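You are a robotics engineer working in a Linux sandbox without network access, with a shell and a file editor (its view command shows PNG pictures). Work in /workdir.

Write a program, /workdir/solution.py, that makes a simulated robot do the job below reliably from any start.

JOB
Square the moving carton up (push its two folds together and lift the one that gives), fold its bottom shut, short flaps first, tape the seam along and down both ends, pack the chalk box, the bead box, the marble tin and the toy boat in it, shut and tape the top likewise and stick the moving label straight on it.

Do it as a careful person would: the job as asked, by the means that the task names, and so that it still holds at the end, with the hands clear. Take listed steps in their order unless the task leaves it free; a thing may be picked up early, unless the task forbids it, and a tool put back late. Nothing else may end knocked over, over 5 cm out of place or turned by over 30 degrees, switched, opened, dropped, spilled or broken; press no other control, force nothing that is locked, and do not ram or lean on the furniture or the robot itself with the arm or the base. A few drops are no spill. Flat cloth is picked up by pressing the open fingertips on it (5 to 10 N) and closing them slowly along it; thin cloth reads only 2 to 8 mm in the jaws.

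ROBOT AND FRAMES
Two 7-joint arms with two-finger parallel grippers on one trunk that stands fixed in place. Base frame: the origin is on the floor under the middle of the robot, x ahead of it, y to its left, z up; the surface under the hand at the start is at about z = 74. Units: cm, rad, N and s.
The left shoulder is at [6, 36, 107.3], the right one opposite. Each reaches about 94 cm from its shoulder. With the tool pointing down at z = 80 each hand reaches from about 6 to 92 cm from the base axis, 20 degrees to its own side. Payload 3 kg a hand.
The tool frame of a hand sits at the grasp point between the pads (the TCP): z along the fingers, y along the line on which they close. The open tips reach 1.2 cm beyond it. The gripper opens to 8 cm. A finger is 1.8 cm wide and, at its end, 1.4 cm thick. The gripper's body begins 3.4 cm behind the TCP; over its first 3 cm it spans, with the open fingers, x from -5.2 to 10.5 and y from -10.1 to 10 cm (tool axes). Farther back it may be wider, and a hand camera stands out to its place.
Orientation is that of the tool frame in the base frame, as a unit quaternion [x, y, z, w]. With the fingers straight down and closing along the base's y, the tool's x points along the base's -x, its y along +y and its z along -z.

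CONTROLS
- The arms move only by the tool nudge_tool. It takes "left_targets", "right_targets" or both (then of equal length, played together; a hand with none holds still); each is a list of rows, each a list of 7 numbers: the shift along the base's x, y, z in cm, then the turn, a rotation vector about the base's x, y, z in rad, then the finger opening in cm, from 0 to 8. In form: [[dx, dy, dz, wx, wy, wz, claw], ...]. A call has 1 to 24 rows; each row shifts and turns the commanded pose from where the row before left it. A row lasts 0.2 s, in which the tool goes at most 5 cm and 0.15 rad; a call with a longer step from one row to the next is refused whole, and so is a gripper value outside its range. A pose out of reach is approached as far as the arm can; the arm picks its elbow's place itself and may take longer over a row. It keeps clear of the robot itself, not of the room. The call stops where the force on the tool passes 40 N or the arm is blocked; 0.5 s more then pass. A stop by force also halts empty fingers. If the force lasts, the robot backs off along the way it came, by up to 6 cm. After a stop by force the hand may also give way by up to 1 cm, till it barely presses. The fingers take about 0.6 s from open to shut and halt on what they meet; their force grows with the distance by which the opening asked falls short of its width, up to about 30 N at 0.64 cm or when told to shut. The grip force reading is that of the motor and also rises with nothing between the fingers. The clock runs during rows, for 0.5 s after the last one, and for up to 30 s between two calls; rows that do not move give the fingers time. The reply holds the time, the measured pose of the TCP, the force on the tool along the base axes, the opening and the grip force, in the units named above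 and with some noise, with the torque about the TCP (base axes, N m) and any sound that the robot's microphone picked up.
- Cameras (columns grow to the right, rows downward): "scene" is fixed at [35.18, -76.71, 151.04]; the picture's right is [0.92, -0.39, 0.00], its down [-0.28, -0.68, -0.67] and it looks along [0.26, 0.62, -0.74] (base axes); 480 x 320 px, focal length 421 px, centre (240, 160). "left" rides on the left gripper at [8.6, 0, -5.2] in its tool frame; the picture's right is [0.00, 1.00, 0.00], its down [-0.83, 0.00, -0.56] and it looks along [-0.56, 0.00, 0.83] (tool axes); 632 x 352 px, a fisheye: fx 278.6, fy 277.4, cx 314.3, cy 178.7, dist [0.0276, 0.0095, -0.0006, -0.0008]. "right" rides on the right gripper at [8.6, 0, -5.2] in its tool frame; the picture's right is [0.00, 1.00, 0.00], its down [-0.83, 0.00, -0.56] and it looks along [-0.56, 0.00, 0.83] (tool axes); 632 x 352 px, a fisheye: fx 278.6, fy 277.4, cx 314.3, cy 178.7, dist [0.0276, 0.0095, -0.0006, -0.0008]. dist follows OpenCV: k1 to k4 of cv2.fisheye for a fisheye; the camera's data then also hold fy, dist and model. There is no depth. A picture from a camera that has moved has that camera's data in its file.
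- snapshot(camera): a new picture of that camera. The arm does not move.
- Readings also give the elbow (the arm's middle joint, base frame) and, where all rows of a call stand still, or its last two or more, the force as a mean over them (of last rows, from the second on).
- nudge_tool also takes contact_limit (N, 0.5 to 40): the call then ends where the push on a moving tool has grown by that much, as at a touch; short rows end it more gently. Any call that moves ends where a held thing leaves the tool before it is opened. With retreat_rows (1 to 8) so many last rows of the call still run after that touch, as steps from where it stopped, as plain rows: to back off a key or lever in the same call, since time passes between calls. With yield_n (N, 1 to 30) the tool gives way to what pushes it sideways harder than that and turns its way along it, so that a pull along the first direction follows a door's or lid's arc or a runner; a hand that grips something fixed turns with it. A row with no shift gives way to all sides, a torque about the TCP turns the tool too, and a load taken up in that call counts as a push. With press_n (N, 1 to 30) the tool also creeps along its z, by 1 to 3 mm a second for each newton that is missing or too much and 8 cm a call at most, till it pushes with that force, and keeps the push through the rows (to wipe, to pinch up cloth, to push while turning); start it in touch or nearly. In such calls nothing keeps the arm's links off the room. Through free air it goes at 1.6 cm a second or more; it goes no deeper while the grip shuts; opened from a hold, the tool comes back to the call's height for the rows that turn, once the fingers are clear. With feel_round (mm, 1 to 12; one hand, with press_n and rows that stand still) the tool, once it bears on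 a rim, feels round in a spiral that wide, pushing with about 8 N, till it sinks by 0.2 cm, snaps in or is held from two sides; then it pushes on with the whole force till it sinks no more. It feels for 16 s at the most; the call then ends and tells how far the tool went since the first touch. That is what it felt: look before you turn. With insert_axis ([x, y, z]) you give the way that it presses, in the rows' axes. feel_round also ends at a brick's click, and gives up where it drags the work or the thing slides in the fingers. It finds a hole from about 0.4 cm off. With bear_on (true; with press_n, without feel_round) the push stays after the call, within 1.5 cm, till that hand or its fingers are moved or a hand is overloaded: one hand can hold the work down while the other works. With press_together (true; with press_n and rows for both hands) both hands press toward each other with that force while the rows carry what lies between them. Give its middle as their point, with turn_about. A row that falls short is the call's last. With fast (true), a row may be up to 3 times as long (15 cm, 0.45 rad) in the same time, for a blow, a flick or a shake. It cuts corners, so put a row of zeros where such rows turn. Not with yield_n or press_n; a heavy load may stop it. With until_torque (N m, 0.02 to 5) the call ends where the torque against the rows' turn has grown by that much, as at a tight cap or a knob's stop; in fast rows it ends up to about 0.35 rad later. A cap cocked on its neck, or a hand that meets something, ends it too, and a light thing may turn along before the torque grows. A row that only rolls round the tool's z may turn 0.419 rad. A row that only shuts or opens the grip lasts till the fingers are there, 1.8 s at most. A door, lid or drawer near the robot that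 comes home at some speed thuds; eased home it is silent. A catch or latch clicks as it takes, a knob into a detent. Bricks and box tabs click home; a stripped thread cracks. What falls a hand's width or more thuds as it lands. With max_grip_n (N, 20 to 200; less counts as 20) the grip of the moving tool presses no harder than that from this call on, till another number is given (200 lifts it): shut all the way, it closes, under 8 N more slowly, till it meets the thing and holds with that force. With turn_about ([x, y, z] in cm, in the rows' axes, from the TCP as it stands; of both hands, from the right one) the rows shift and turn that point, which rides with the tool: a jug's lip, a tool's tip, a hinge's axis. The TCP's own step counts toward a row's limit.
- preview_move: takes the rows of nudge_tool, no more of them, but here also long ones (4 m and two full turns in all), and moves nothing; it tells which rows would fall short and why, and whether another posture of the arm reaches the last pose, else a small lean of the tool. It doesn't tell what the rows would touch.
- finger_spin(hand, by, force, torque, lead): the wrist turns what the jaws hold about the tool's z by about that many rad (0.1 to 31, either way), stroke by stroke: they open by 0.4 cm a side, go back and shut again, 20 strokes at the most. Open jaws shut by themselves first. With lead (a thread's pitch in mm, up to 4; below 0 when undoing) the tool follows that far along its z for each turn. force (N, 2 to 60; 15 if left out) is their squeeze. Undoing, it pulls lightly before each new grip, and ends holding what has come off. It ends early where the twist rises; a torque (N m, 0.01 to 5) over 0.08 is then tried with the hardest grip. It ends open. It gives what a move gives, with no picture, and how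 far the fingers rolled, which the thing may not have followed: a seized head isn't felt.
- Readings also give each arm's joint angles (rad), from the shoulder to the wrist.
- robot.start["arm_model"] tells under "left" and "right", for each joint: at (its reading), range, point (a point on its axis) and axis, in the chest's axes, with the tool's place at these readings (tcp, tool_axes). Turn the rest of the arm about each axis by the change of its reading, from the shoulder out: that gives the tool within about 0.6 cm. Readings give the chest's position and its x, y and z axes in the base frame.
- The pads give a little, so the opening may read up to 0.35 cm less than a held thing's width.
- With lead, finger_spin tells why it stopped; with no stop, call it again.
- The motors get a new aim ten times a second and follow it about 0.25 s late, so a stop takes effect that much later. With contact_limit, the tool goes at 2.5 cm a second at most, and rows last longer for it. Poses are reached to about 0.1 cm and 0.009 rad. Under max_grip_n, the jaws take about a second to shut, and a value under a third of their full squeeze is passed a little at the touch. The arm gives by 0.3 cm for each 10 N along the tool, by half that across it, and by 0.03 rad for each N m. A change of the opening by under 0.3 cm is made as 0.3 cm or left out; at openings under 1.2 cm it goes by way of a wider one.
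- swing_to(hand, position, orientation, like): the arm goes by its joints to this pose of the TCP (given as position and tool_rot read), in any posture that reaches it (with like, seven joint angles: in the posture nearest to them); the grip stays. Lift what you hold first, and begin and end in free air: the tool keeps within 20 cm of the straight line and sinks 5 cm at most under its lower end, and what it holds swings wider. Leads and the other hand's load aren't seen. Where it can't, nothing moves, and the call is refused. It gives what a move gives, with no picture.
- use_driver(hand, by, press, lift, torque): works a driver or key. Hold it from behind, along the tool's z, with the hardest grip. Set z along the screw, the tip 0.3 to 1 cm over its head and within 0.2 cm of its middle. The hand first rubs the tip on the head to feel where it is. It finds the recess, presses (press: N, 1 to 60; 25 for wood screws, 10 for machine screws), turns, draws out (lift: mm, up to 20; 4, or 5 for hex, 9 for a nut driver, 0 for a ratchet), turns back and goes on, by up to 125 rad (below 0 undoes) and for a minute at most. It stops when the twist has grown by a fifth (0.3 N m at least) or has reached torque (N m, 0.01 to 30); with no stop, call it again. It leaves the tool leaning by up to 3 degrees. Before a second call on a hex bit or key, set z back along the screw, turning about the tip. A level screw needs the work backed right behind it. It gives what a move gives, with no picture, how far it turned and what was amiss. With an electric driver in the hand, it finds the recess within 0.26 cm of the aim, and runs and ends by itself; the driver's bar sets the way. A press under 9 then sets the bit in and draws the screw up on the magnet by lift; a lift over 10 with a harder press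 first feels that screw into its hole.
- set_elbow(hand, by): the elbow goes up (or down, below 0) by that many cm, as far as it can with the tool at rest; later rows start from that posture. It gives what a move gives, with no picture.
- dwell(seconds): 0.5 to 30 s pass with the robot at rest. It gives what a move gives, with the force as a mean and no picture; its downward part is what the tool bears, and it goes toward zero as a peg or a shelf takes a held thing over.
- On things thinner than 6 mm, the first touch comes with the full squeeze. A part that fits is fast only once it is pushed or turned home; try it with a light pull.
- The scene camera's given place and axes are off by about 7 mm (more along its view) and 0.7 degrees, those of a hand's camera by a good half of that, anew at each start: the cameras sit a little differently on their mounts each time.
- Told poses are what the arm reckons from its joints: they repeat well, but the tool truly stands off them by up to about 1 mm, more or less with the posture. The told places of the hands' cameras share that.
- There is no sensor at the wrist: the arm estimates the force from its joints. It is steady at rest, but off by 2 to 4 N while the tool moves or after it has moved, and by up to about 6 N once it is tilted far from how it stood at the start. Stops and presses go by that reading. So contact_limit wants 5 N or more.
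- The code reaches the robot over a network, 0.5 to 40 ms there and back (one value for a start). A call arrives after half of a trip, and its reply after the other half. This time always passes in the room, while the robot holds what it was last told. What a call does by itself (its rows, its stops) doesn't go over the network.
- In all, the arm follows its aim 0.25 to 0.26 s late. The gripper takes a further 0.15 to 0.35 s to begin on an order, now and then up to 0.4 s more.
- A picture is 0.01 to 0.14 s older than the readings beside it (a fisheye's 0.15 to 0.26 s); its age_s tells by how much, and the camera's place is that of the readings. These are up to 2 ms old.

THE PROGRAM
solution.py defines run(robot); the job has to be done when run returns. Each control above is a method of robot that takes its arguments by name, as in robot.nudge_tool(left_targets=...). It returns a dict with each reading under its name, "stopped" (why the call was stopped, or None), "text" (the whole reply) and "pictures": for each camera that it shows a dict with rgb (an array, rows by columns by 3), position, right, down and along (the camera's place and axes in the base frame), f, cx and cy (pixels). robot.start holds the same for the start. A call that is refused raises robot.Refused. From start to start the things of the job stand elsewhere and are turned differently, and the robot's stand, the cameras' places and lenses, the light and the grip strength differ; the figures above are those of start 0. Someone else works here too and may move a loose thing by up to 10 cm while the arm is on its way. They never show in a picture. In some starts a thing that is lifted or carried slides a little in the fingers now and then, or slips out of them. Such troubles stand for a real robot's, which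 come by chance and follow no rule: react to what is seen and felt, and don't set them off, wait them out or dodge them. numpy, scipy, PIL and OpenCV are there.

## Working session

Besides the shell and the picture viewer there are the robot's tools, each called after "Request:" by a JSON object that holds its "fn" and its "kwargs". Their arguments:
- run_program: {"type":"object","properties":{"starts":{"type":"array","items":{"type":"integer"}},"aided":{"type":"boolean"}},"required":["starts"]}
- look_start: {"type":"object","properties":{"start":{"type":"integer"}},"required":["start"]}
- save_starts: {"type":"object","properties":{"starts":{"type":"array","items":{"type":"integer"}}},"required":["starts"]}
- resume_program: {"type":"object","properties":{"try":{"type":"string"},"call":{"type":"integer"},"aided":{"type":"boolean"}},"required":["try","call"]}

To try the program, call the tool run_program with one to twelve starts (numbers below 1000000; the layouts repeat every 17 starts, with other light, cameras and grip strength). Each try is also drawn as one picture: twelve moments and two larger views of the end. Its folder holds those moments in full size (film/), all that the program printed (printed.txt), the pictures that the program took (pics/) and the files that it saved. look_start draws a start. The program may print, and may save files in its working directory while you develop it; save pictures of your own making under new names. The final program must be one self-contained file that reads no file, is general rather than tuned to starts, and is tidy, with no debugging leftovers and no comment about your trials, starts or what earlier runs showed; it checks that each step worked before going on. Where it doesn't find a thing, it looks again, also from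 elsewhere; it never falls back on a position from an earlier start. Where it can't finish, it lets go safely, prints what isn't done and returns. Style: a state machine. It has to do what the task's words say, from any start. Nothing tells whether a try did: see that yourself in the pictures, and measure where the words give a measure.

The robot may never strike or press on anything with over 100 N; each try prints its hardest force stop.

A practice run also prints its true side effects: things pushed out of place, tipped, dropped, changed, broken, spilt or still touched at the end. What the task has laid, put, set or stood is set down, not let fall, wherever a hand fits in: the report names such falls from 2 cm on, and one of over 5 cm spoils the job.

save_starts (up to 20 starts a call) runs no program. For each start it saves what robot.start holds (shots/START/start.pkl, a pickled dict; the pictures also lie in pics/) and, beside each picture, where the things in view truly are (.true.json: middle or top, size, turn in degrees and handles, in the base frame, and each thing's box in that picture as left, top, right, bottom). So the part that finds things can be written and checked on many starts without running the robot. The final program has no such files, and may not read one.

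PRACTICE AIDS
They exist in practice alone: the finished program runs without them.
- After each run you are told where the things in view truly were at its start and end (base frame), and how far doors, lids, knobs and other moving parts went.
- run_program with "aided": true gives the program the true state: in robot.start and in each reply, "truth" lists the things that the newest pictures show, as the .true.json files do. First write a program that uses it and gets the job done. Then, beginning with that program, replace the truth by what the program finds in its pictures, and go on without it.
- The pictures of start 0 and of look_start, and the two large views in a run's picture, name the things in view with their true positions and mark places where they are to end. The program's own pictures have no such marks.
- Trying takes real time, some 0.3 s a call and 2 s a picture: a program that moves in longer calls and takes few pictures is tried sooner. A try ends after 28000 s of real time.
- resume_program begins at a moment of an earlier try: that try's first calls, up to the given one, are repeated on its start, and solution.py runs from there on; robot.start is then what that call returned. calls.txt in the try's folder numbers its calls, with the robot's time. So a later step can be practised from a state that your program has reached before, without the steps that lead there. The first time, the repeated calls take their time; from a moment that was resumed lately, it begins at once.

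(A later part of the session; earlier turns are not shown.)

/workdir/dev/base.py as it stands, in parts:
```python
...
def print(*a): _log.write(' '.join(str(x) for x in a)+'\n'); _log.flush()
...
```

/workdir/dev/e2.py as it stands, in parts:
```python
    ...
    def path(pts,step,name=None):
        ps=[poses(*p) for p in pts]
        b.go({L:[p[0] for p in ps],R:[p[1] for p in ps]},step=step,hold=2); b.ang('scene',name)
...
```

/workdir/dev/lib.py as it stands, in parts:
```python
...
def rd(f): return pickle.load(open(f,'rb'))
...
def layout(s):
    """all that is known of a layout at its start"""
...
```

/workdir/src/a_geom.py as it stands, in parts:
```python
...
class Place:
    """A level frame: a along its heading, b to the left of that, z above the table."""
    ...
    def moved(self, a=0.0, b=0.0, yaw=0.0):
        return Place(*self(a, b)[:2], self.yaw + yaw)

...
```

View /workdir/runs/044_start0/film.png

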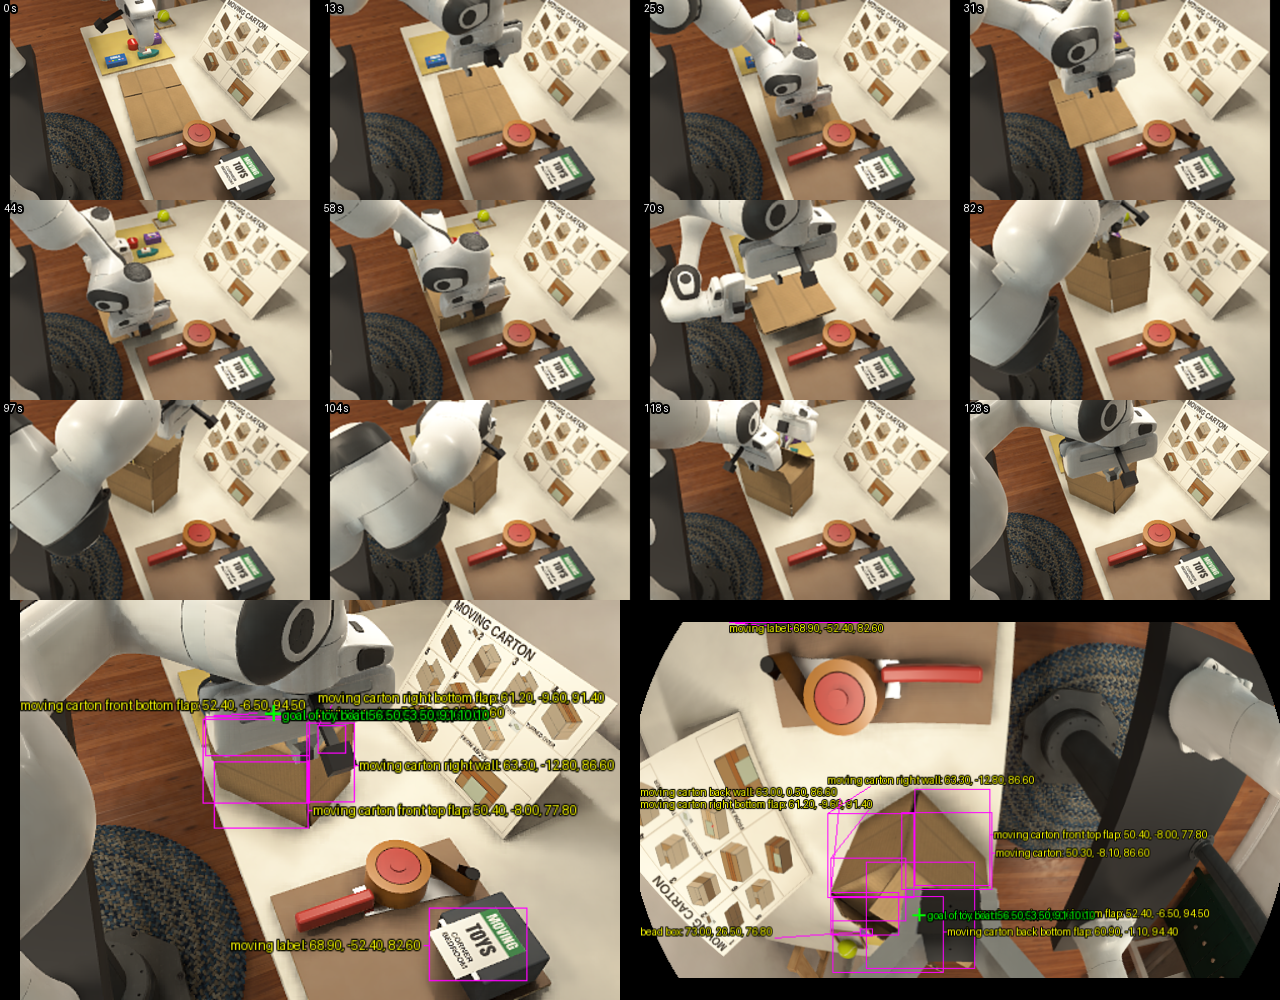

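```bash
cd /workdir; cat runs/044_start7/log.txt | head -24; cat dev/mont.py; cat dev/tools.py | head -40
```

```text
== survey 0 0s
#1 2s sw L[47.4 33.4 101.5] F[-1.3 1.2 0.4] o8.0 q[-0.9 -0.0 1.0 2.2 0.0 1.5 0.4] 
#2 5s sw L[48.0 22.0 116.0] F[0.8 1.4 0.5] o8.0 q[-1.6 0.6 2.1 2.1 -0.3 1.6 0.7] 
#3 7s sw R[59.6 -16.3 111.3] F[1.3 -1.1 -1.2] o8.0 q[-0.6 0.3 1.0 1.7 -0.1 1.4 0.4] 
#4 10s sw R[48.0 -22.0 116.0] F[1.6 0.8 0.0] o8.0 q[-1.6 0.5 2.1 2.1 -0.3 1.6 0.7] 
   fit [49.3 -4.7 -80.2] 0.96 [52.7 35.9 -80.7] 0.86 [51.9 -40.3 1.2] 0.73
#7 15s sw R[49.5 -11.7 120.8] F[4.1 0.7 -0.4] o8.0 q[0.5 0.1 -0.2 1.7 0.6 1.9 1.9] 
#8 19s sw R[46.4 -21.7 105.2] F[1.5 -0.4 -0.6] o8.0 q[2.4 0.6 -2.2 2.5 0.5 1.1 1.5] 
#9 22s L[46.3 12.4 105.1] F[-0.7 0.8 1.8] o5.0 q[-1.2 0.8 1.9 2.3 -0.8 1.3 -0.5] 
   fit [49.1 -4.6 -80.3] 0.80 [52.6 36.2 -80.8] 0.81 [51.7 -40.4 1.1] 0.73
   fit [49.0 -4.3 -80.2] 0.96 [52.4 36.5 -80.7] 0.88 [51.6 -40.1 1.5] 0.77
   A bw=178 lw=2 ([47.8, 3.0, 74.2], -80.0, 0) [43.4, 2.3, 81.8]
== place_flat 11 22s
#12 25s sw R[52.4 -16.5 98.2] F[-0.9 -0.9 -0.4] o8.0 q[1.9 0.3 -1.6 2.3 0.5 0.9 1.5] 
#13 27s sw R[50.9 -15.2 89.9] F[-0.8 -1.5 -0.7] o8.0 q[1.4 0.2 -1.0 2.4 0.3 0.6 1.6] 
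#14 28s L[47.1 6.5 89.7] F[1.0 1.2 -0.1] o5.0 q[-0.7 0.7 1.3 2.3 -0.9 0.9 -0.2] 
#15 29s L[47.0 6.5 77.1] F[1.6 0.9 1.8] o5.0 q[-0.4 0.9 1.0 2.2 -1.2 0.7 -0.0] R[50.8 -15.1 77.2] F[-1.4 -1.0 -0.3] o5.0 q[1.1 0.6 -0.6 2.3 0.8 0.4 1.3] 
#16 30s L[47.1 6.6 76.2] F[-2.8 3.6 12.2] o5.0 q[-0.4 0.9 0.9 2.2 -1.2 0.7 0.0] R[50.9 -15.1 76.5] F[-4.9 -3.5 14.7] o5.0 q[1.1 0.6 -0.5 2.3 0.8 0.4 1.3] 
#17 34s L[39.2 7.3 76.2] F[0.2 10.3 17.3] o5.0 q[-0.4 0.8 1.0 2.4 -1.3 0.6 0.0] R[39.2 -14.7 76.5] F[0.0 3.8 16.2] o5.0 q[1.2 0.4 -0.5 2.6 0.9 0.2 1.4] 
#18 37s L[39.1 15.0 99.1] F[1.5 -1.1 -0.4] o5.0 q[-1.4 0.8 2.0 2.6 -0.8 1.1 -0.4] R[39.1 -23.0 99.2] F[1.0 -1.2 -0.6] o5.0 q[2.6 0.8 -2.2 2.7 0.8 1.1 1.4] 
   fit [52.2 37.0 -80.5] 0.74
   fit [39.2 -3.8 -89.9] 0.77
   A bw=178 lw=2 ([39.6, 3.4, 74.2], -91.0, 0) [35.1, 3.4, 81.8]
== open_up 20 37s
import cv2,numpy as np,sys,glob,os
# usage: mont.py rundir cols scale name[:flip][@x0,y0,x1,y1] ...
d=sys.argv[1]
if not os.path.isdir(d): d=sorted(glob.glob('/workdir/runs/*'),key=os.path.getmtime)[-1] if d=='last' else glob.glob('/workdir/runs/%s_*'%d)[0]
cols=int(sys.argv[2]); sc=float(sys.argv[3]); ims=[]
for n in sys.argv[4:]:
    crop=None
    if '@' in n: n,c=n.split('@'); crop=list(map(int,c.split(',')))
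    fl=n.endswith(':f'); n=n.split(':')[0]
    for f in sorted(glob.glob(os.path.join(d,n+'.png'))):
        im=cv2.imread(f)
        if crop: im=im[crop[1]:crop[3],crop[0]:crop[2]]
        if fl: im=im[::-1,::-1]
        im=cv2.resize(im,None,fx=sc,fy=sc,interpolation=cv2.INTER_CUBIC if sc>1 else cv2.INTER_AREA)
        cv2.putText(im,os.path.basename(f)[:-4],(4,16),0,0.55,(255,255,0),1,cv2.LINE_AA); ims.append(im)
H=max(i.shape[0] for i in ims); W=max(i.shape[1] for i in ims); rows=-(-len(ims)//cols)
out=np.zeros((rows*H,cols*W,3),np.uint8)
for k,i in enumerate(ims): out[k//cols*H:k//cols*H+i.shape[0],k%cols*W:k%cols*W+i.shape[1]]=i
cv2.imwrite('/workdir/tmp/m.png',out); print(d,out.shape)
import sys,glob,os; sys.path.insert(0,'/workdir/dev')
_cwd=os.getcwd(); os.chdir('/workdir/tmp')
from base import *
os.chdir(_cwd)
from builtins import print
def rundir(d): return sorted(glob.glob('/workdir/runs/*'),key=os.path.getmtime)[-1] if d=='last' else glob.glob('/workdir/runs/%s_*'%d)[0]
def load(d,n): return pickle.load(open(rundir(d)+'/'+n+'.pkl','rb'))
def ortho(pic,o,u,v,ur,vr,res,grid=1):
    U,W=np.meshgrid(np.arange(ur[0],ur[1],1/res),np.arange(vr[1],vr[0],-1/res))
    P=np.asarray(o,float)+U[...,None]*np.asarray(u,float)+W[...,None]*np.asarray(v,float)
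    uv=project(pic,P).astype(np.float32); im=cv2.remap(pic['rgb'][:,:,::-1].copy(),uv[...,0],uv[...,1],cv2.INTER_CUBIC)
    if grid:
        ov=im.copy()
        for a in np.arange(np.ceil(ur[0]/grid)*grid,ur[1],grid):
            x=int(round((a-ur[0])*res)); cv2.line(ov,(x,0),(x,im.shape[0]),(255,255,0),1); cv2.putText(im,'%g'%a,(x+1,10),0,0.35,(255,0,0),1); cv2.putText(ov,'%g'%a,(x+1,10),0,0.35,(255,0,0),1)
        for a in np.arange(np.ceil(vr[0]/grid)*grid,vr[1],grid):
            y=int(round((vr[1]-a)*res)); cv2.line(ov,(0,y),(im.shape[1],y),(255,255,0),1); cv2.putText(im,'%g'%a,(0,y-1),0,0.35,(255,0,0),1); cv2.putText(ov,'%g'%a,(0,y-1),0,0.35,(255,0,0),1)
        im=cv2.addWeighted(im,0.75,ov,0.25,0)
    return im
def tri(obs):
    A=np.zeros((3,3)); B=np.zeros(3)
    for pic,uv in obs:
        d=ray(pic,np.array(uv,float)); M=np.eye(3)-np.outer(d,d); A+=M; B+=M@pic['position']
    return np.linalg.solve(A,B)
def save(im): cv2.imwrite('/workdir/tmp/m.png',im); print(im.shape)
_st=pickle.load(open('/workdir/shots/0/start.pkl','rb'))
KIN={h:Kin(_st['arm_model'][h]) for h in (L,R)}
def explore(h,poses,n=30,seed=0,show=6):
    k=KIN[h]; rng=np.random.default_rng(seed); poses=dense(poses); res=[]
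    for i in range(n):
        q=k.q0 if i==0 else rng.uniform(k.lo,k.hi)*0.7+0.3*k.q0
        q=k.ik(*poses[0],q,80,0.3)
        if q is None: continue
        Q=k.follow(poses,q)
        if Q is None: continue
        P=np.array([k.fk(x)[2] for x in Q])
        res.append((min(k.margin(x) for x in Q),Q[0],Q[-1],P[:,3,2].min(),P[:,4,2].min(),P[0,3]))
    res.sort(key=lambda r:-r[0]); seen=[]
    for r in res:
        if any(np.abs(r[1]-s).max()<0.5 for s in seen): continue
```

```bash
cd /workdir; cat > tmp/t.py <<'E'
exec(open('/workdir/dev/lib.py').read())
for f in sorted(glob.glob('runs/044_start0/0*.pkl')):
    d=rd(f); print(os.path.basename(f),[(t['name'],t.get('centre'),t.get('yaw')) for t in d['truth'] if 'chalk' in t['name']])
for n,t in layout(7).items():
    if 'carton' not in n: print(n,{k:v for k,v in t.items() if k in('centre','top','size','yaw')})
E
python3 tmp/t.py; cat runs/044_start7/printed.txt | tail; tail -3 runs/044_start7/calls.txt | cut -c1-600; grep -n "def open_up\|def square\|def opening\|def lift_fold" -A42 runs/041_start5/solution.py | head -90
```

```text
005_survey_l.pkl [('chalk box', [51.7, 17.0, 76.4], -4.0)]
006_survey_r.pkl [('chalk box', [51.7, 17.0, 76.4], -4.0)]
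009_survey_l.pkl [('chalk box', [51.7, 17.0, 76.4], -4.0)]
010_survey_r.pkl [('chalk box', [51.7, 17.0, 76.4], -4.0)]
018_place_flat_l.pkl [('chalk box', [51.8, 18.2, 76.4], -5.0)]
019_place_flat_r.pkl [('chalk box', [51.8, 18.2, 76.4], -5.0)]
029_open_up_l.pkl [('chalk box', [51.3, 23.5, 76.4], 8.0)]
038_square_r.pkl [('chalk box', [51.3, 23.5, 76.4], 8.0)]
045_square_l.pkl [('chalk box', [51.3, 23.5, 76.4], 8.0)]
046_square_r.pkl [('chalk box', [51.3, 23.5, 76.4], 8.0)]
051_fold_short_l.pkl [('chalk box', [51.3, 23.5, 76.4], 8.0)]
052_fold_short_r.pkl [('chalk box', [51.3, 23.5, 76.4], 8.0)]
062_fold_long_l.pkl [('chalk box', [51.3, 23.5, 76.4], 8.0)]
chalk box {'centre': [63.7, 28.8, 76.4], 'size': [9.2, 5.4, 2.6], 'yaw': 96.0}
bead box {'centre': [51.7, 48.1, 76.8], 'size': [7.8, 5.0, 3.4], 'yaw': 96.0}
marble tin {'centre': [53.7, 38.1, 76.8], 'size': [5.4, 5.4, 3.5], 'yaw': 9.0}
toy boat {'centre': [61.4, 44.2, 77.0], 'size': [10.2, 4.0, 3.9], 'yaw': 95.0}
moving label {'centre': [59.0, -47.7, 82.6], 'size': [7.6, 11.4, 0.0], 'yaw': -88.0}
small yellow play board {'centre': [52.6, 36.6, 74.5], 'size': [30.0, 35.0, 1.1], 'yaw': 9.0}
red tape gun {'centre': [51.4, -31.6, 78.0], 'size': [30.7, 12.5, 5.8], 'yaw': 2.0}
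label feeder {'centre': [61.6, -47.6, 78.8], 'size': [12.0, 11.8, 7.5], 'yaw': -88.0}
small brown play board {'centre': [51.8, -40.1, 74.5], 'size': [30.0, 35.0, 1.1], 'yaw': -88.0}
20 36.7 s snapshot
21 39.0 s nudge_tool
22 40.5 s nudge_tool
```

View /workdir/runs/044_start7/film.png

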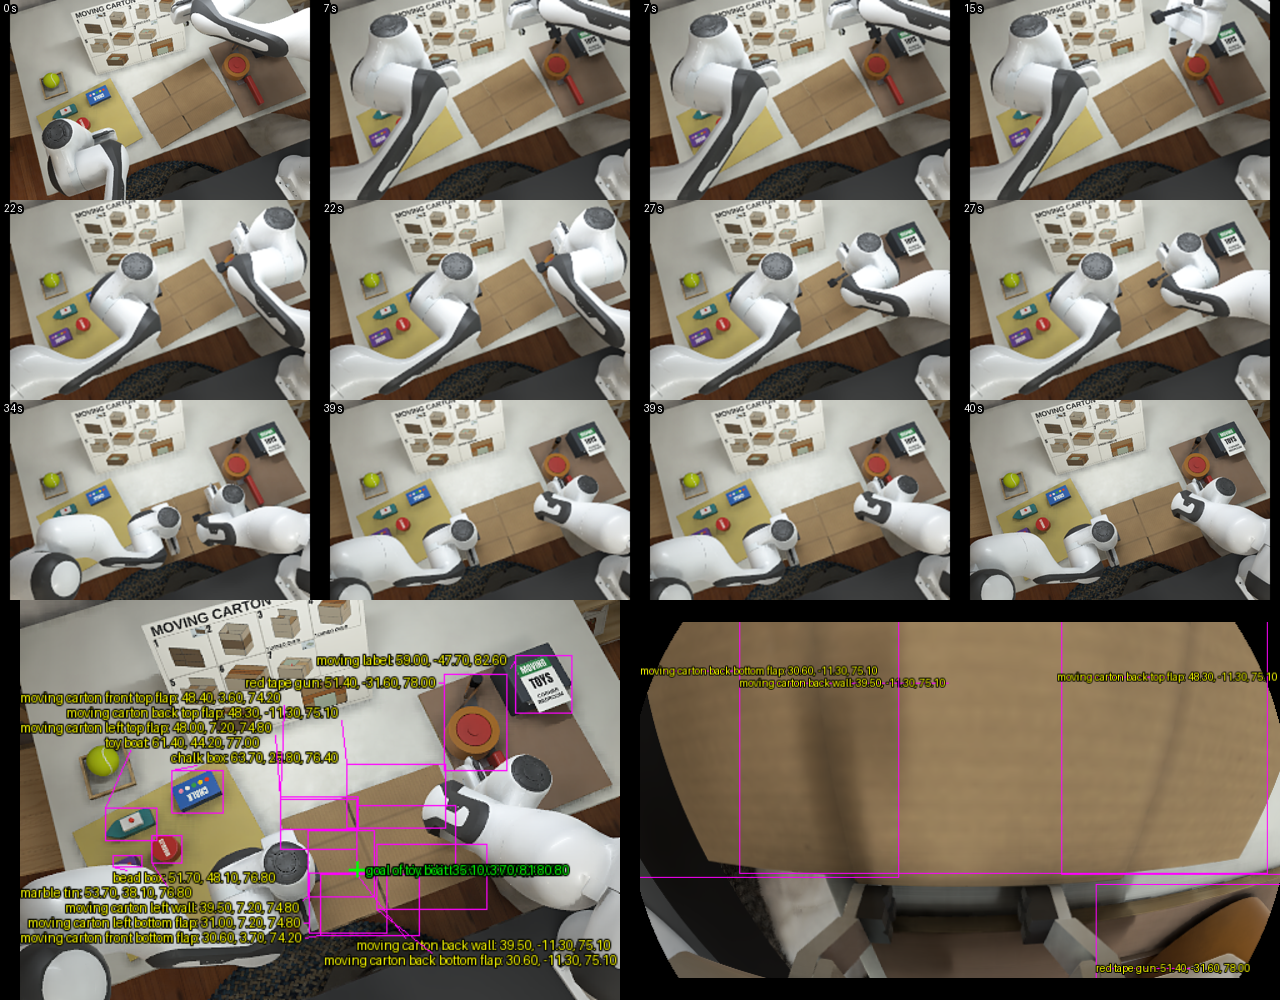

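```bash
cd /workdir; cat > tmp/t.py <<'E'
exec(open('/workdir/dev/lib.py').read())
for s in range(17):
    T=layout(s); g=lambda k:(T[k].get('centre') or T[k].get('top'))[:2]+[T[k].get('yaw')] if k in T else None
    c=T.get('moving carton'); P=Place(*c['centre'][:2],c['yaw']).moved(a=7.4) if c else None
    print(s,P and _ if 0 else P and np.round(P.values,1),'Y',g('small yellow play board'),'B',g('small brown play board'),'gun',g('red tape gun'),'lab',g('moving label'))
    print('     ',[ (k.split()[0],g(k)) for k in ('chalk box','bead box','marble tin','toy boat')],[ (k,g(k)) for k in T if not any(w in k for w in('carton','board','gun','label','chalk','bead','marble','boat'))])
E
python3 tmp/t.py
```

```text
0 [ 60.8  -9.6 -95. ] Y [61.4, 26.6, -91.0] B [62.1, -44.5, -91.0] gun [62.2, -35.9, -1.0] lab [68.9, -52.4, -91.0]
      [('chalk', [51.7, 17.0, -4.0]), ('bead', [72.8, 25.5, -4.0]), ('marble', [62.6, 25.2, -91.0]), ('toy', [67.3, 16.6, -5.0])] []
1 [ 68.6 -14.4 -84. ] Y [70.0, 25.7, -10.0] B None gun [73.6, -41.6, 0.0] lab [80.7, -57.9, -90.0]
      [('chalk', [78.0, 14.8, 77.0]), ('bead', [72.9, 36.9, 77.0]), ('marble', [71.6, 26.8, -10.0]), ('toy', [80.9, 30.1, 76.0])] []
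2 [ 50.5  -1.4 -72. ] Y [52.1, 38.6, -91.0] B [55.6, -37.5, -87.0] gun [55.0, -29.0, 3.0] lab [63.1, -44.9, -87.0]
      [('chalk', [42.5, 29.0, -4.0]), ('bead', [63.6, 37.5, -4.0]), ('marble', [53.4, 37.2, -91.0]), ('toy', [58.1, 28.5, -5.0])] []
3 [ 64.7   5.7 -96. ] Y [62.0, 42.0, -90.0] B [63.3, -29.1, -92.0] gun [63.5, -20.5, -2.0] lab [70.0, -37.1, -92.0]
      [('chalk', [52.5, 32.3, -3.0]), ('bead', [73.5, 41.0, -3.0]), ('marble', [63.3, 40.6, -90.0]), ('toy', [68.1, 32.0, -4.0])] []
4 [ 57.3   2.3 -86. ] Y [54.4, 42.3, 172.0] B [58.6, -34.0, -87.0] gun [58.0, -25.5, 3.0] lab [66.0, -41.4, -87.0]
      [('chalk', [46.0, 53.0, -101.0]), ('bead', [51.9, 31.0, -101.0]), ('marble', [52.8, 41.2, 172.0]), ('toy', [43.7, 37.6, -102.0])] []
5 [ 53.1 -12.6 -92. ] Y [56.1, 31.1, 85.0] B [56.6, -51.0, -91.0] gun [56.6, -42.5, -1.0] lab [63.4, -58.9, -91.0]
      [('chalk', [66.5, 39.9, 172.0]), ('bead', [44.7, 33.2, 172.0]), ('marble', [54.9, 32.6, 85.0]), ('toy', [51.0, 41.6, 171.0])] []
6 [ 66.   -4.4 -69. ] Y [67.0, 32.0, -90.0] B None gun [67.6, -33.8, -2.0] lab [74.2, -50.4, -92.0]
      [('chalk', [57.5, 22.3, -3.0]), ('bead', [78.5, 31.0, -3.0]), ('marble', [68.3, 30.6, -90.0]), ('toy', [73.1, 22.0, -4.0])] []
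7 [ 49.1  -4.3 -80. ] Y [52.6, 36.6, 9.0] B [51.8, -40.1, -88.0] gun [51.4, -31.6, 2.0] lab [59.0, -47.7, -88.0]
      [('chalk', [63.7, 28.8, 96.0]), ('bead', [51.7, 48.1, 96.0]), ('marble', [53.7, 38.1, 9.0]), ('toy', [61.4, 44.2, 95.0])] []
8 [ 71.  -14.9 -90. ] Y [74.6, 29.6, -3.0] B [72.0, -52.0, -90.0] gun [71.9, -43.5, 0.0] lab [79.0, -59.8, -90.0]
      [('chalk', [83.8, 19.6, 84.0]), ('bead', [76.2, 41.0, 84.0]), ('marble', [76.1, 30.8, -3.0]), ('toy', [84.9, 35.1, 83.0])] []
9 [ 59.1  -5.4 -13. ] Y [56.9, 28.5, -90.0] B None gun [59.7, -36.7, 1.0] lab [67.0, -53.0, -89.0]
      [('chalk', [47.4, 18.8, -3.0]), ('bead', [68.4, 27.4, -3.0]), ('marble', [58.2, 27.1, -90.0]), ('toy', [63.0, 18.4, -4.0])] []
10 [ 66.9   4.  -84. ] Y [62.4, 47.9, 170.0] B None gun [64.5, -24.6, 4.0] lab [72.8, -40.4, -86.0]
      [('chalk', [54.6, 59.0, -103.0]), ('bead', [59.3, 36.8, -103.0]), ('marble', [60.8, 46.9, 170.0]), ('toy', [51.5, 43.7, -104.0])] []
11 [ 61.1  -8.5 -90. ] Y [62.0, 27.0, -90.0] B None gun [62.3, -35.4, -3.0] lab [68.7, -52.0, -93.0]
      [('chalk', [52.5, 17.3, -3.0]), ('bead', [73.5, 26.0, -3.0]), ('marble', [63.3, 25.6, -90.0]), ('toy', [68.1, 17.0, -4.0])] []
12 [ 55.9  -6.1 -95. ] Y [62.0, 32.0, -90.0] B [62.7, -41.5, -88.0] gun [62.3, -32.9, 2.0] lab [70.0, -49.1, -88.0]
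      [('chalk', [52.5, 22.3, -3.0]), ('bead', [73.5, 31.0, -3.0]), ('marble', [63.3, 30.6, -90.0]), ('toy', [68.1, 22.0, -4.0])] []
13 None Y [59.5, 37.0, -90.0] B None gun None lab [72.4, -49.0, -82.0]
      [('chalk', [50.0, 27.3, -3.0]), ('bead', [71.0, 35.9, -3.0]), ('marble', [60.8, 35.6, -90.0]), ('toy', [65.6, 26.9, -4.0])] []
14 [ 60.2  -9.6 -93. ] Y [62.0, 27.0, -90.0] B [64.4, -45.0, -94.0] gun [64.9, -36.5, -4.0] lab [70.8, -53.3, -94.0]
      [('chalk', [52.5, 17.3, -3.0]), ('bead', [73.5, 26.0, -3.0]), ('marble', [63.3, 25.6, -90.0]), ('toy', [68.1, 17.0, -4.0])] []
15 [ 61.   -4.9 -90. ] Y [61.7, 34.7, -176.0] B None gun [62.8, -30.6, 4.0] lab [71.2, -46.3, -86.0]
      [('chalk', [51.3, 43.5, -89.0]), ('bead', [61.5, 23.2, -89.0]), ('marble', [60.4, 33.3, -176.0]), ('toy', [52.1, 27.9, -90.0])] []
16 [ 57.7   6.5 -81. ] Y [61.8, 44.9, -90.0] B [62.0, -28.8, -90.0] gun [61.8, -20.3, 0.0] lab [69.0, -36.6, -90.0]
      [('chalk', [52.4, 35.2, -3.0]), ('bead', [73.3, 44.0, -3.0]), ('marble', [63.1, 43.6, -90.0]), ('toy', [68.0, 35.0, -4.0])] []
```

```bash
cd /workdir; grep -n "^def \|^class " runs/038_start5/solution.py | tail -8; awk '/^def run/,0' runs/038_start5/solution.py | cut -c1-260; ls runs | grep start5 | tr '\n' ' '
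```

```text
239:def stroke(O,A,psi=(8,14,45,62),pitch=21):
245:def comfort(Q):
249:def joint_path(h,P,n=240,link=.3):
265:def track(p1=-65,p2=85,d=5.5):
272:def extra(b): return [l for l in b.rep['text'].split('\n') if not l.startswith(('t:','left_','right_','chest','left joints','right joints','stops so far'))] or ''
273:def swingq(b,h,p,Rm,q):
276:def tobranch(b,h):
285:def run(robot):
def run(robot):
    b=Bot(robot); b.claw={L:0,R:0}; b.showq=True
    b.go({h:[(b.cp[h]+8*UP+s*10*B,frame(-UP,x=s*B))] for h,s in ((L,1),(R,-1))})
    tobranch(b,R); tobranch(b,L)
    G=Rz(-1); gp=V(56.6,-42.5,78)+G@V(-5,-1.67,0); Rg=G@Ry(-26)@Rz(180)@DOWN
    way=[(gp+30*UP,Rg,6),(gp-8*Rg[:,2],Rg,6),(gp,Rg,6)]
    enter(b,R,way); b.go({R:way[:2]},hold=2); b.go({R:way[2:]},step=1.5,hold=2); b.grip(R,0,hold=4); b.snap(R,'g0'); b.tell('gun')
    b.by(R,V(0,0,25),step=3,hold=3); b.snap(R,'g1'); b.tell('gun')
    w=track(); J=joint_path(R,[g(*x[:3]) for x in w])
    lean=lambda d:frame(-UP*np.cos(np.radians(d))-A*np.sin(np.radians(d)),x=A)
    RH=lean(25); tip=lambda a,z:(O+a*A+z*UP-RH@V(.9,0,1.2),RH,7)
    enter(b,L,[tip(8,14),tip(8,0),tip(8,4)])
    b.go({L:[tip(8,12),tip(8,6)]}); b.go({L:[tip(8,1)]},step=1,hold=2)
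    b.go({L:[tip(8,-.7)]},step=.3,hold=3)
    q0=J[0][1]; p,Rm=g(*w[0][:3]); Q=all_ik(R,p+12*UP,Rm); q1=Q[np.argmin(np.linalg.norm(Q-q0,axis=1))]
    for q in route(b,R,q1,GUNPTS,floor=96)+[q0]:
        x,X=fk(q)[:2]; b.swing(R,x,X,like=q)
    b.ang('scene','s0'); b.snap(R,'r0'); b.tell('gun')
    F0=b.F(R); deep=0
    for i,q in J[1:22]:
        a,z,ps,t=w[i]; n=A*np.cos(np.radians(t))+UP*np.sin(np.radians(t))
        for k in range(6 if i==1 else 2):
            p,Rm=g(a,z,ps); t0=b.last['t']; swingq(b,R,p-deep*n,Rm,q); F=b.F(R)-F0; f=F@n
            print('#',b.n,i,'a%.1f z%.1f ps%.0f deep %.2f f %.1f'%(a,z,ps,deep,f),'FAB',V(F@A,F@B,F[2]),'tq %.2f'%(V(*b.last['right_wrist_torque'])@B),'dt %.1f'%(b.last['t']-t0),extra(b))
            deep+=np.clip((9-f)*.03,-.3,.25)
            if f>6: break
    b.ang('scene','s1'); b.snap(R,'r1'); b.tell('gun'); b.snap(L,'l1')
006_start5 007_start5 008_start5 009_start5 010_start5 011_start5 012_start5 013_start5 014_start5 015_start5 016_start5 017_start5 018_start5 019_start5 020_start5 021_start5 022_start5 023_start5 024_start5 025_start5 026_start5 027_start5 028_start5 029_start5 030_start5 031_start5 032_start5 033_start5 034_start5 035_start5 036_start5 037_start5 038_start5 039_start5 040_start5 041_start5 
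```

```bash
cd /workdir; awk '/^def run/,0' runs/041_start5/solution.py | cut -c1-260; cat dev/g.py | cut -c1-260; for r in 033 034 035 036 037 039 040; do echo "## $r"; awk '/^def run/,0' runs/${r}_start5/solution.py | wc -l; done
```

```text
def run(robot):
    global O
    O=O+.35*A
    b=Bot(robot); b.claw={L:7,R:0}; F0=b.F(R)+V(1.4,-1.4,0); T0=V(*b.last['right_wrist_torque'])@B; b.showq=True
    def rep(w,see):
        F=b.F(R)-F0; e=extra(b)
        print('#',b.n,w,'F',V(F@A,F@B,F[2]),'tq %.2f'%(V(*b.last['right_wrist_torque'])@B-T0),'o%.2f'%b.last['right_opening'],V(*b.last['right_joint angles']).round(1),roller(b) if see else '',e)
    def at(*w,step=.5,see=False):
        b.go({R:[g(*x) for x in w]},step=step,turn=.08,hold=2,log=False); rep(w[-1],see)
    at((-13,-5.5,-65),(-12.1,-5.5,-65)); at((-12.1,-3,-70),(-12.1,0,-75),see=True); at((-12.1,1.2,-75),(-12,2,-75))
    w=[(-12+1*k,2,-75+80*k) for k in np.linspace(0,1,13)]
    P=[g(*x) for x in w]+[g(*x[:3]) for x in track()[17:]]; J=[q for i,q in joint_path(R,P) if i==12][-1]
    q=V(*b.last['right_joint angles'])
    for k in np.linspace(0,1,7)[1:]:
        p,Rm=g(-12+k,2,-75+80*k); Q=all_ik(R,p,Rm,400); qq=Q[np.argmin(np.linalg.norm(Q-(q+(J-q)*k),axis=1))]
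        swingq(b,R,p,Rm,qq); rep(k,False)
    at((-11,.75,5),step=.3); at((-1,.75,10),step=1)
    RS=frame(-UP,x=B)
    b.go({L:[(b.cp[L]+5*UP,),(W(10,22,8),RS,0)]})
    at((5,.75,15),step=1); at((11,.75,22),step=1); at((12,1.2,30),(13,1,45),(13.4,0,85),step=2)
    b.go({L:[(W(-3,18,8),),(W(-3,5,4),),(W(-3,5,1.6),)]}); b.go({L:[(W(-3,5,.5),)]},step=.3,hold=2); b.ang()
    at((12.4,-.3,85),step=.3); at((12.0,-.3,85),step=.3,see=True); at((12.0,-3,85)); at((12.0,-5.5,85),see=True); b.snap('scene','a')
    for ps in (70,60,50,40,30): at((12.4,-5.5,ps))
    for a in (13,14,16,18,20,23): at((a,-5.5,30))
    b.go({L:[(W(-3,8,8),),(W(-3,24,8),)]}); at((23,6,30),step=2); b.snap('scene','b')
    b.by(R,V(0,-30,15))
    for k,(e,t) in enumerate(((W(27,0,10),W(11,0,-3)),(W(-22,3,14),W(-11,0,-3)))):
        P=look_pose(e,t,B if k==0 else B)
        for yy in (B,-B,UP,-UP):
            P=look_pose(e,t,yy); Q=all_ik(L,*P)
            if len(Q) and comfort(Q).max()>.1: break
        b.by(L,15*UP); b.swing(L,*P,like=Q[np.argmax(comfort(Q))]); b.snap(L,'l%d'%k)
        b.by(R,V(0,-20,0))
A=unit([-1,1,0]); B=unit([1,1,0]); O=V(52.35,-1.4,92.05)
W=lambda a,bb,z:O+a*A+bb*B+z*UP
g=lambda a,z,ps:gun(O+a*A+z*UP,A,UP,-ps,pitch=27,flip=True)
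def track(p1=-65,p2=85,d=5.5):
    w=[(-16,-d,p1,180),(-12.65,-d,p1,180),(-12.65,-d*.66,p1,180),(-12.65,-d*.33,p1,180)]
    w+=[(-11.35+1.3*np.cos(np.radians(t)),1.3*np.sin(np.radians(t)),np.interp(t,[90,180],[-5,p1]),t) for t in np.linspace(180,90,12)]
    w+=[(a,1.3,10+a*15/11.35,90) for a in np.linspace(-11.35,11.35,13)[1:]]
    w+=[(11.35+1.3*np.cos(np.radians(t)),1.3*np.sin(np.radians(t)),np.interp(t,[0,90],[p2,25]),t) for t in np.linspace(90,0,12)[1:]]
    w+=[(12.65,-d*k/3,p2,0) for k in (1,2,3)]
    return w
def extra(b): return [l for l in b.rep['text'].split('\n') if not l.startswith(('t:','left_','right_','chest','left joints','right joints','stops so far'))] or ''
def swingq(b,h,p,Rm,q):
    b.take(b.r.swing_to(hand=h,position=list(map(float,p)),orientation=list(map(float,Rot.from_matrix(Rm).as_quat())),like=list(map(float,q)))); b.sync(h)
GUNPTS=np.array([[19,-3.3,0],[8,8,0],[-10,0,0]])@Ry(-27)@Rz(180)@DOWN
def roller(b,cam=R):
    b.truth={}; b.snap(cam); t=b.truth['red tape gun']; c=V(*t['centre']); d=c-V(*t['handles'][0]); tcp=b.p(R)
    ang=np.arctan2(d@UP,d@A)+np.arctan2(1.67,9.4); x=A*np.cos(ang)+UP*np.sin(ang); y=np.cross(np.cross(UP,A),x)
    P=c+14.05*x-4.97*y-O; gp=c-5*x-1.67*y-tcp
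    return 'roller a%.1f b%.1f z%.1f ps%.1f slip %s'%(P@A,P@B,P[2],-90-np.degrees(ang),gp.round(1))
## 033
7
## 034
11
## 035
9
## 036
8
## 037
22
## 039
9
## 040
27
```

```bash
cd /workdir; cat runs/041_start5/printed.txt | cut -c1-220; sed -n '/^def gun/,/^def /p' runs/041_start5/solution.py; tail -42 runs/038_start5/printed.txt | cut -c1-200 | head -24; ls runs/041_start5 runs/038_start5
```

```text
def gun(roller,t,n,phi,flip=False,pitch=0):
    gz=np.cross(-n,-t); G=rot(gz,-phi)@np.column_stack([-n,-t,gz])
    return roller-G@V(19.05,-3.3,0), G@Ry(-pitch)@(Rz(180) if flip else np.eye(3))@DOWN
UP=V(0,0,1)
def press_pose(P,n,u,tau):
Traceback (most recent call last):
  File "solution.py", line 307, in run
    p,Rm=g(a,z,ps); t0=b.last['t']; swingq(b,R,p-deep*n,Rm,q); F=b.F(R)-F0; f=F@n
                                    ~~~~~~^^^^^^^^^^^^^^^^^^^
  File "solution.py", line 274, in swingq
    b.take(b.r.swing_to(hand=h,position=list(map(float,p)),orientation=list(map(float,Rot.from_matrix(Rm).as_quat())),like=list(map(float,q)))); b.sync(h)
           ~~~~~~~~~~~~^^^^^^^^^^^^^^^^^^^^^^^^^^^^^^^^^^^^^^^^^^^^^^^^^^^^^^^^^^^^^^^^^^^^^^^^^^^^^^^^^^^^^^^^^^^^^^^^^^^^^^^^^^^^^^^^^^^^^^^
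Refused: it found no way there; nothing moved
runs/038_start5:
calls.txt
film
film.png
g0.pkl
g0.png
g1.pkl
g1.png
log.txt
pics
printed.txt
r0.pkl
r0.png
s0.pkl
s0.png
solution.py

runs/041_start5:
a.pkl
a.png
b.pkl
b.png
calls.txt
film
film.png
l0.pkl
l0.png
l1.pkl
l1.png
log.txt
pics
printed.txt
solution.py
```

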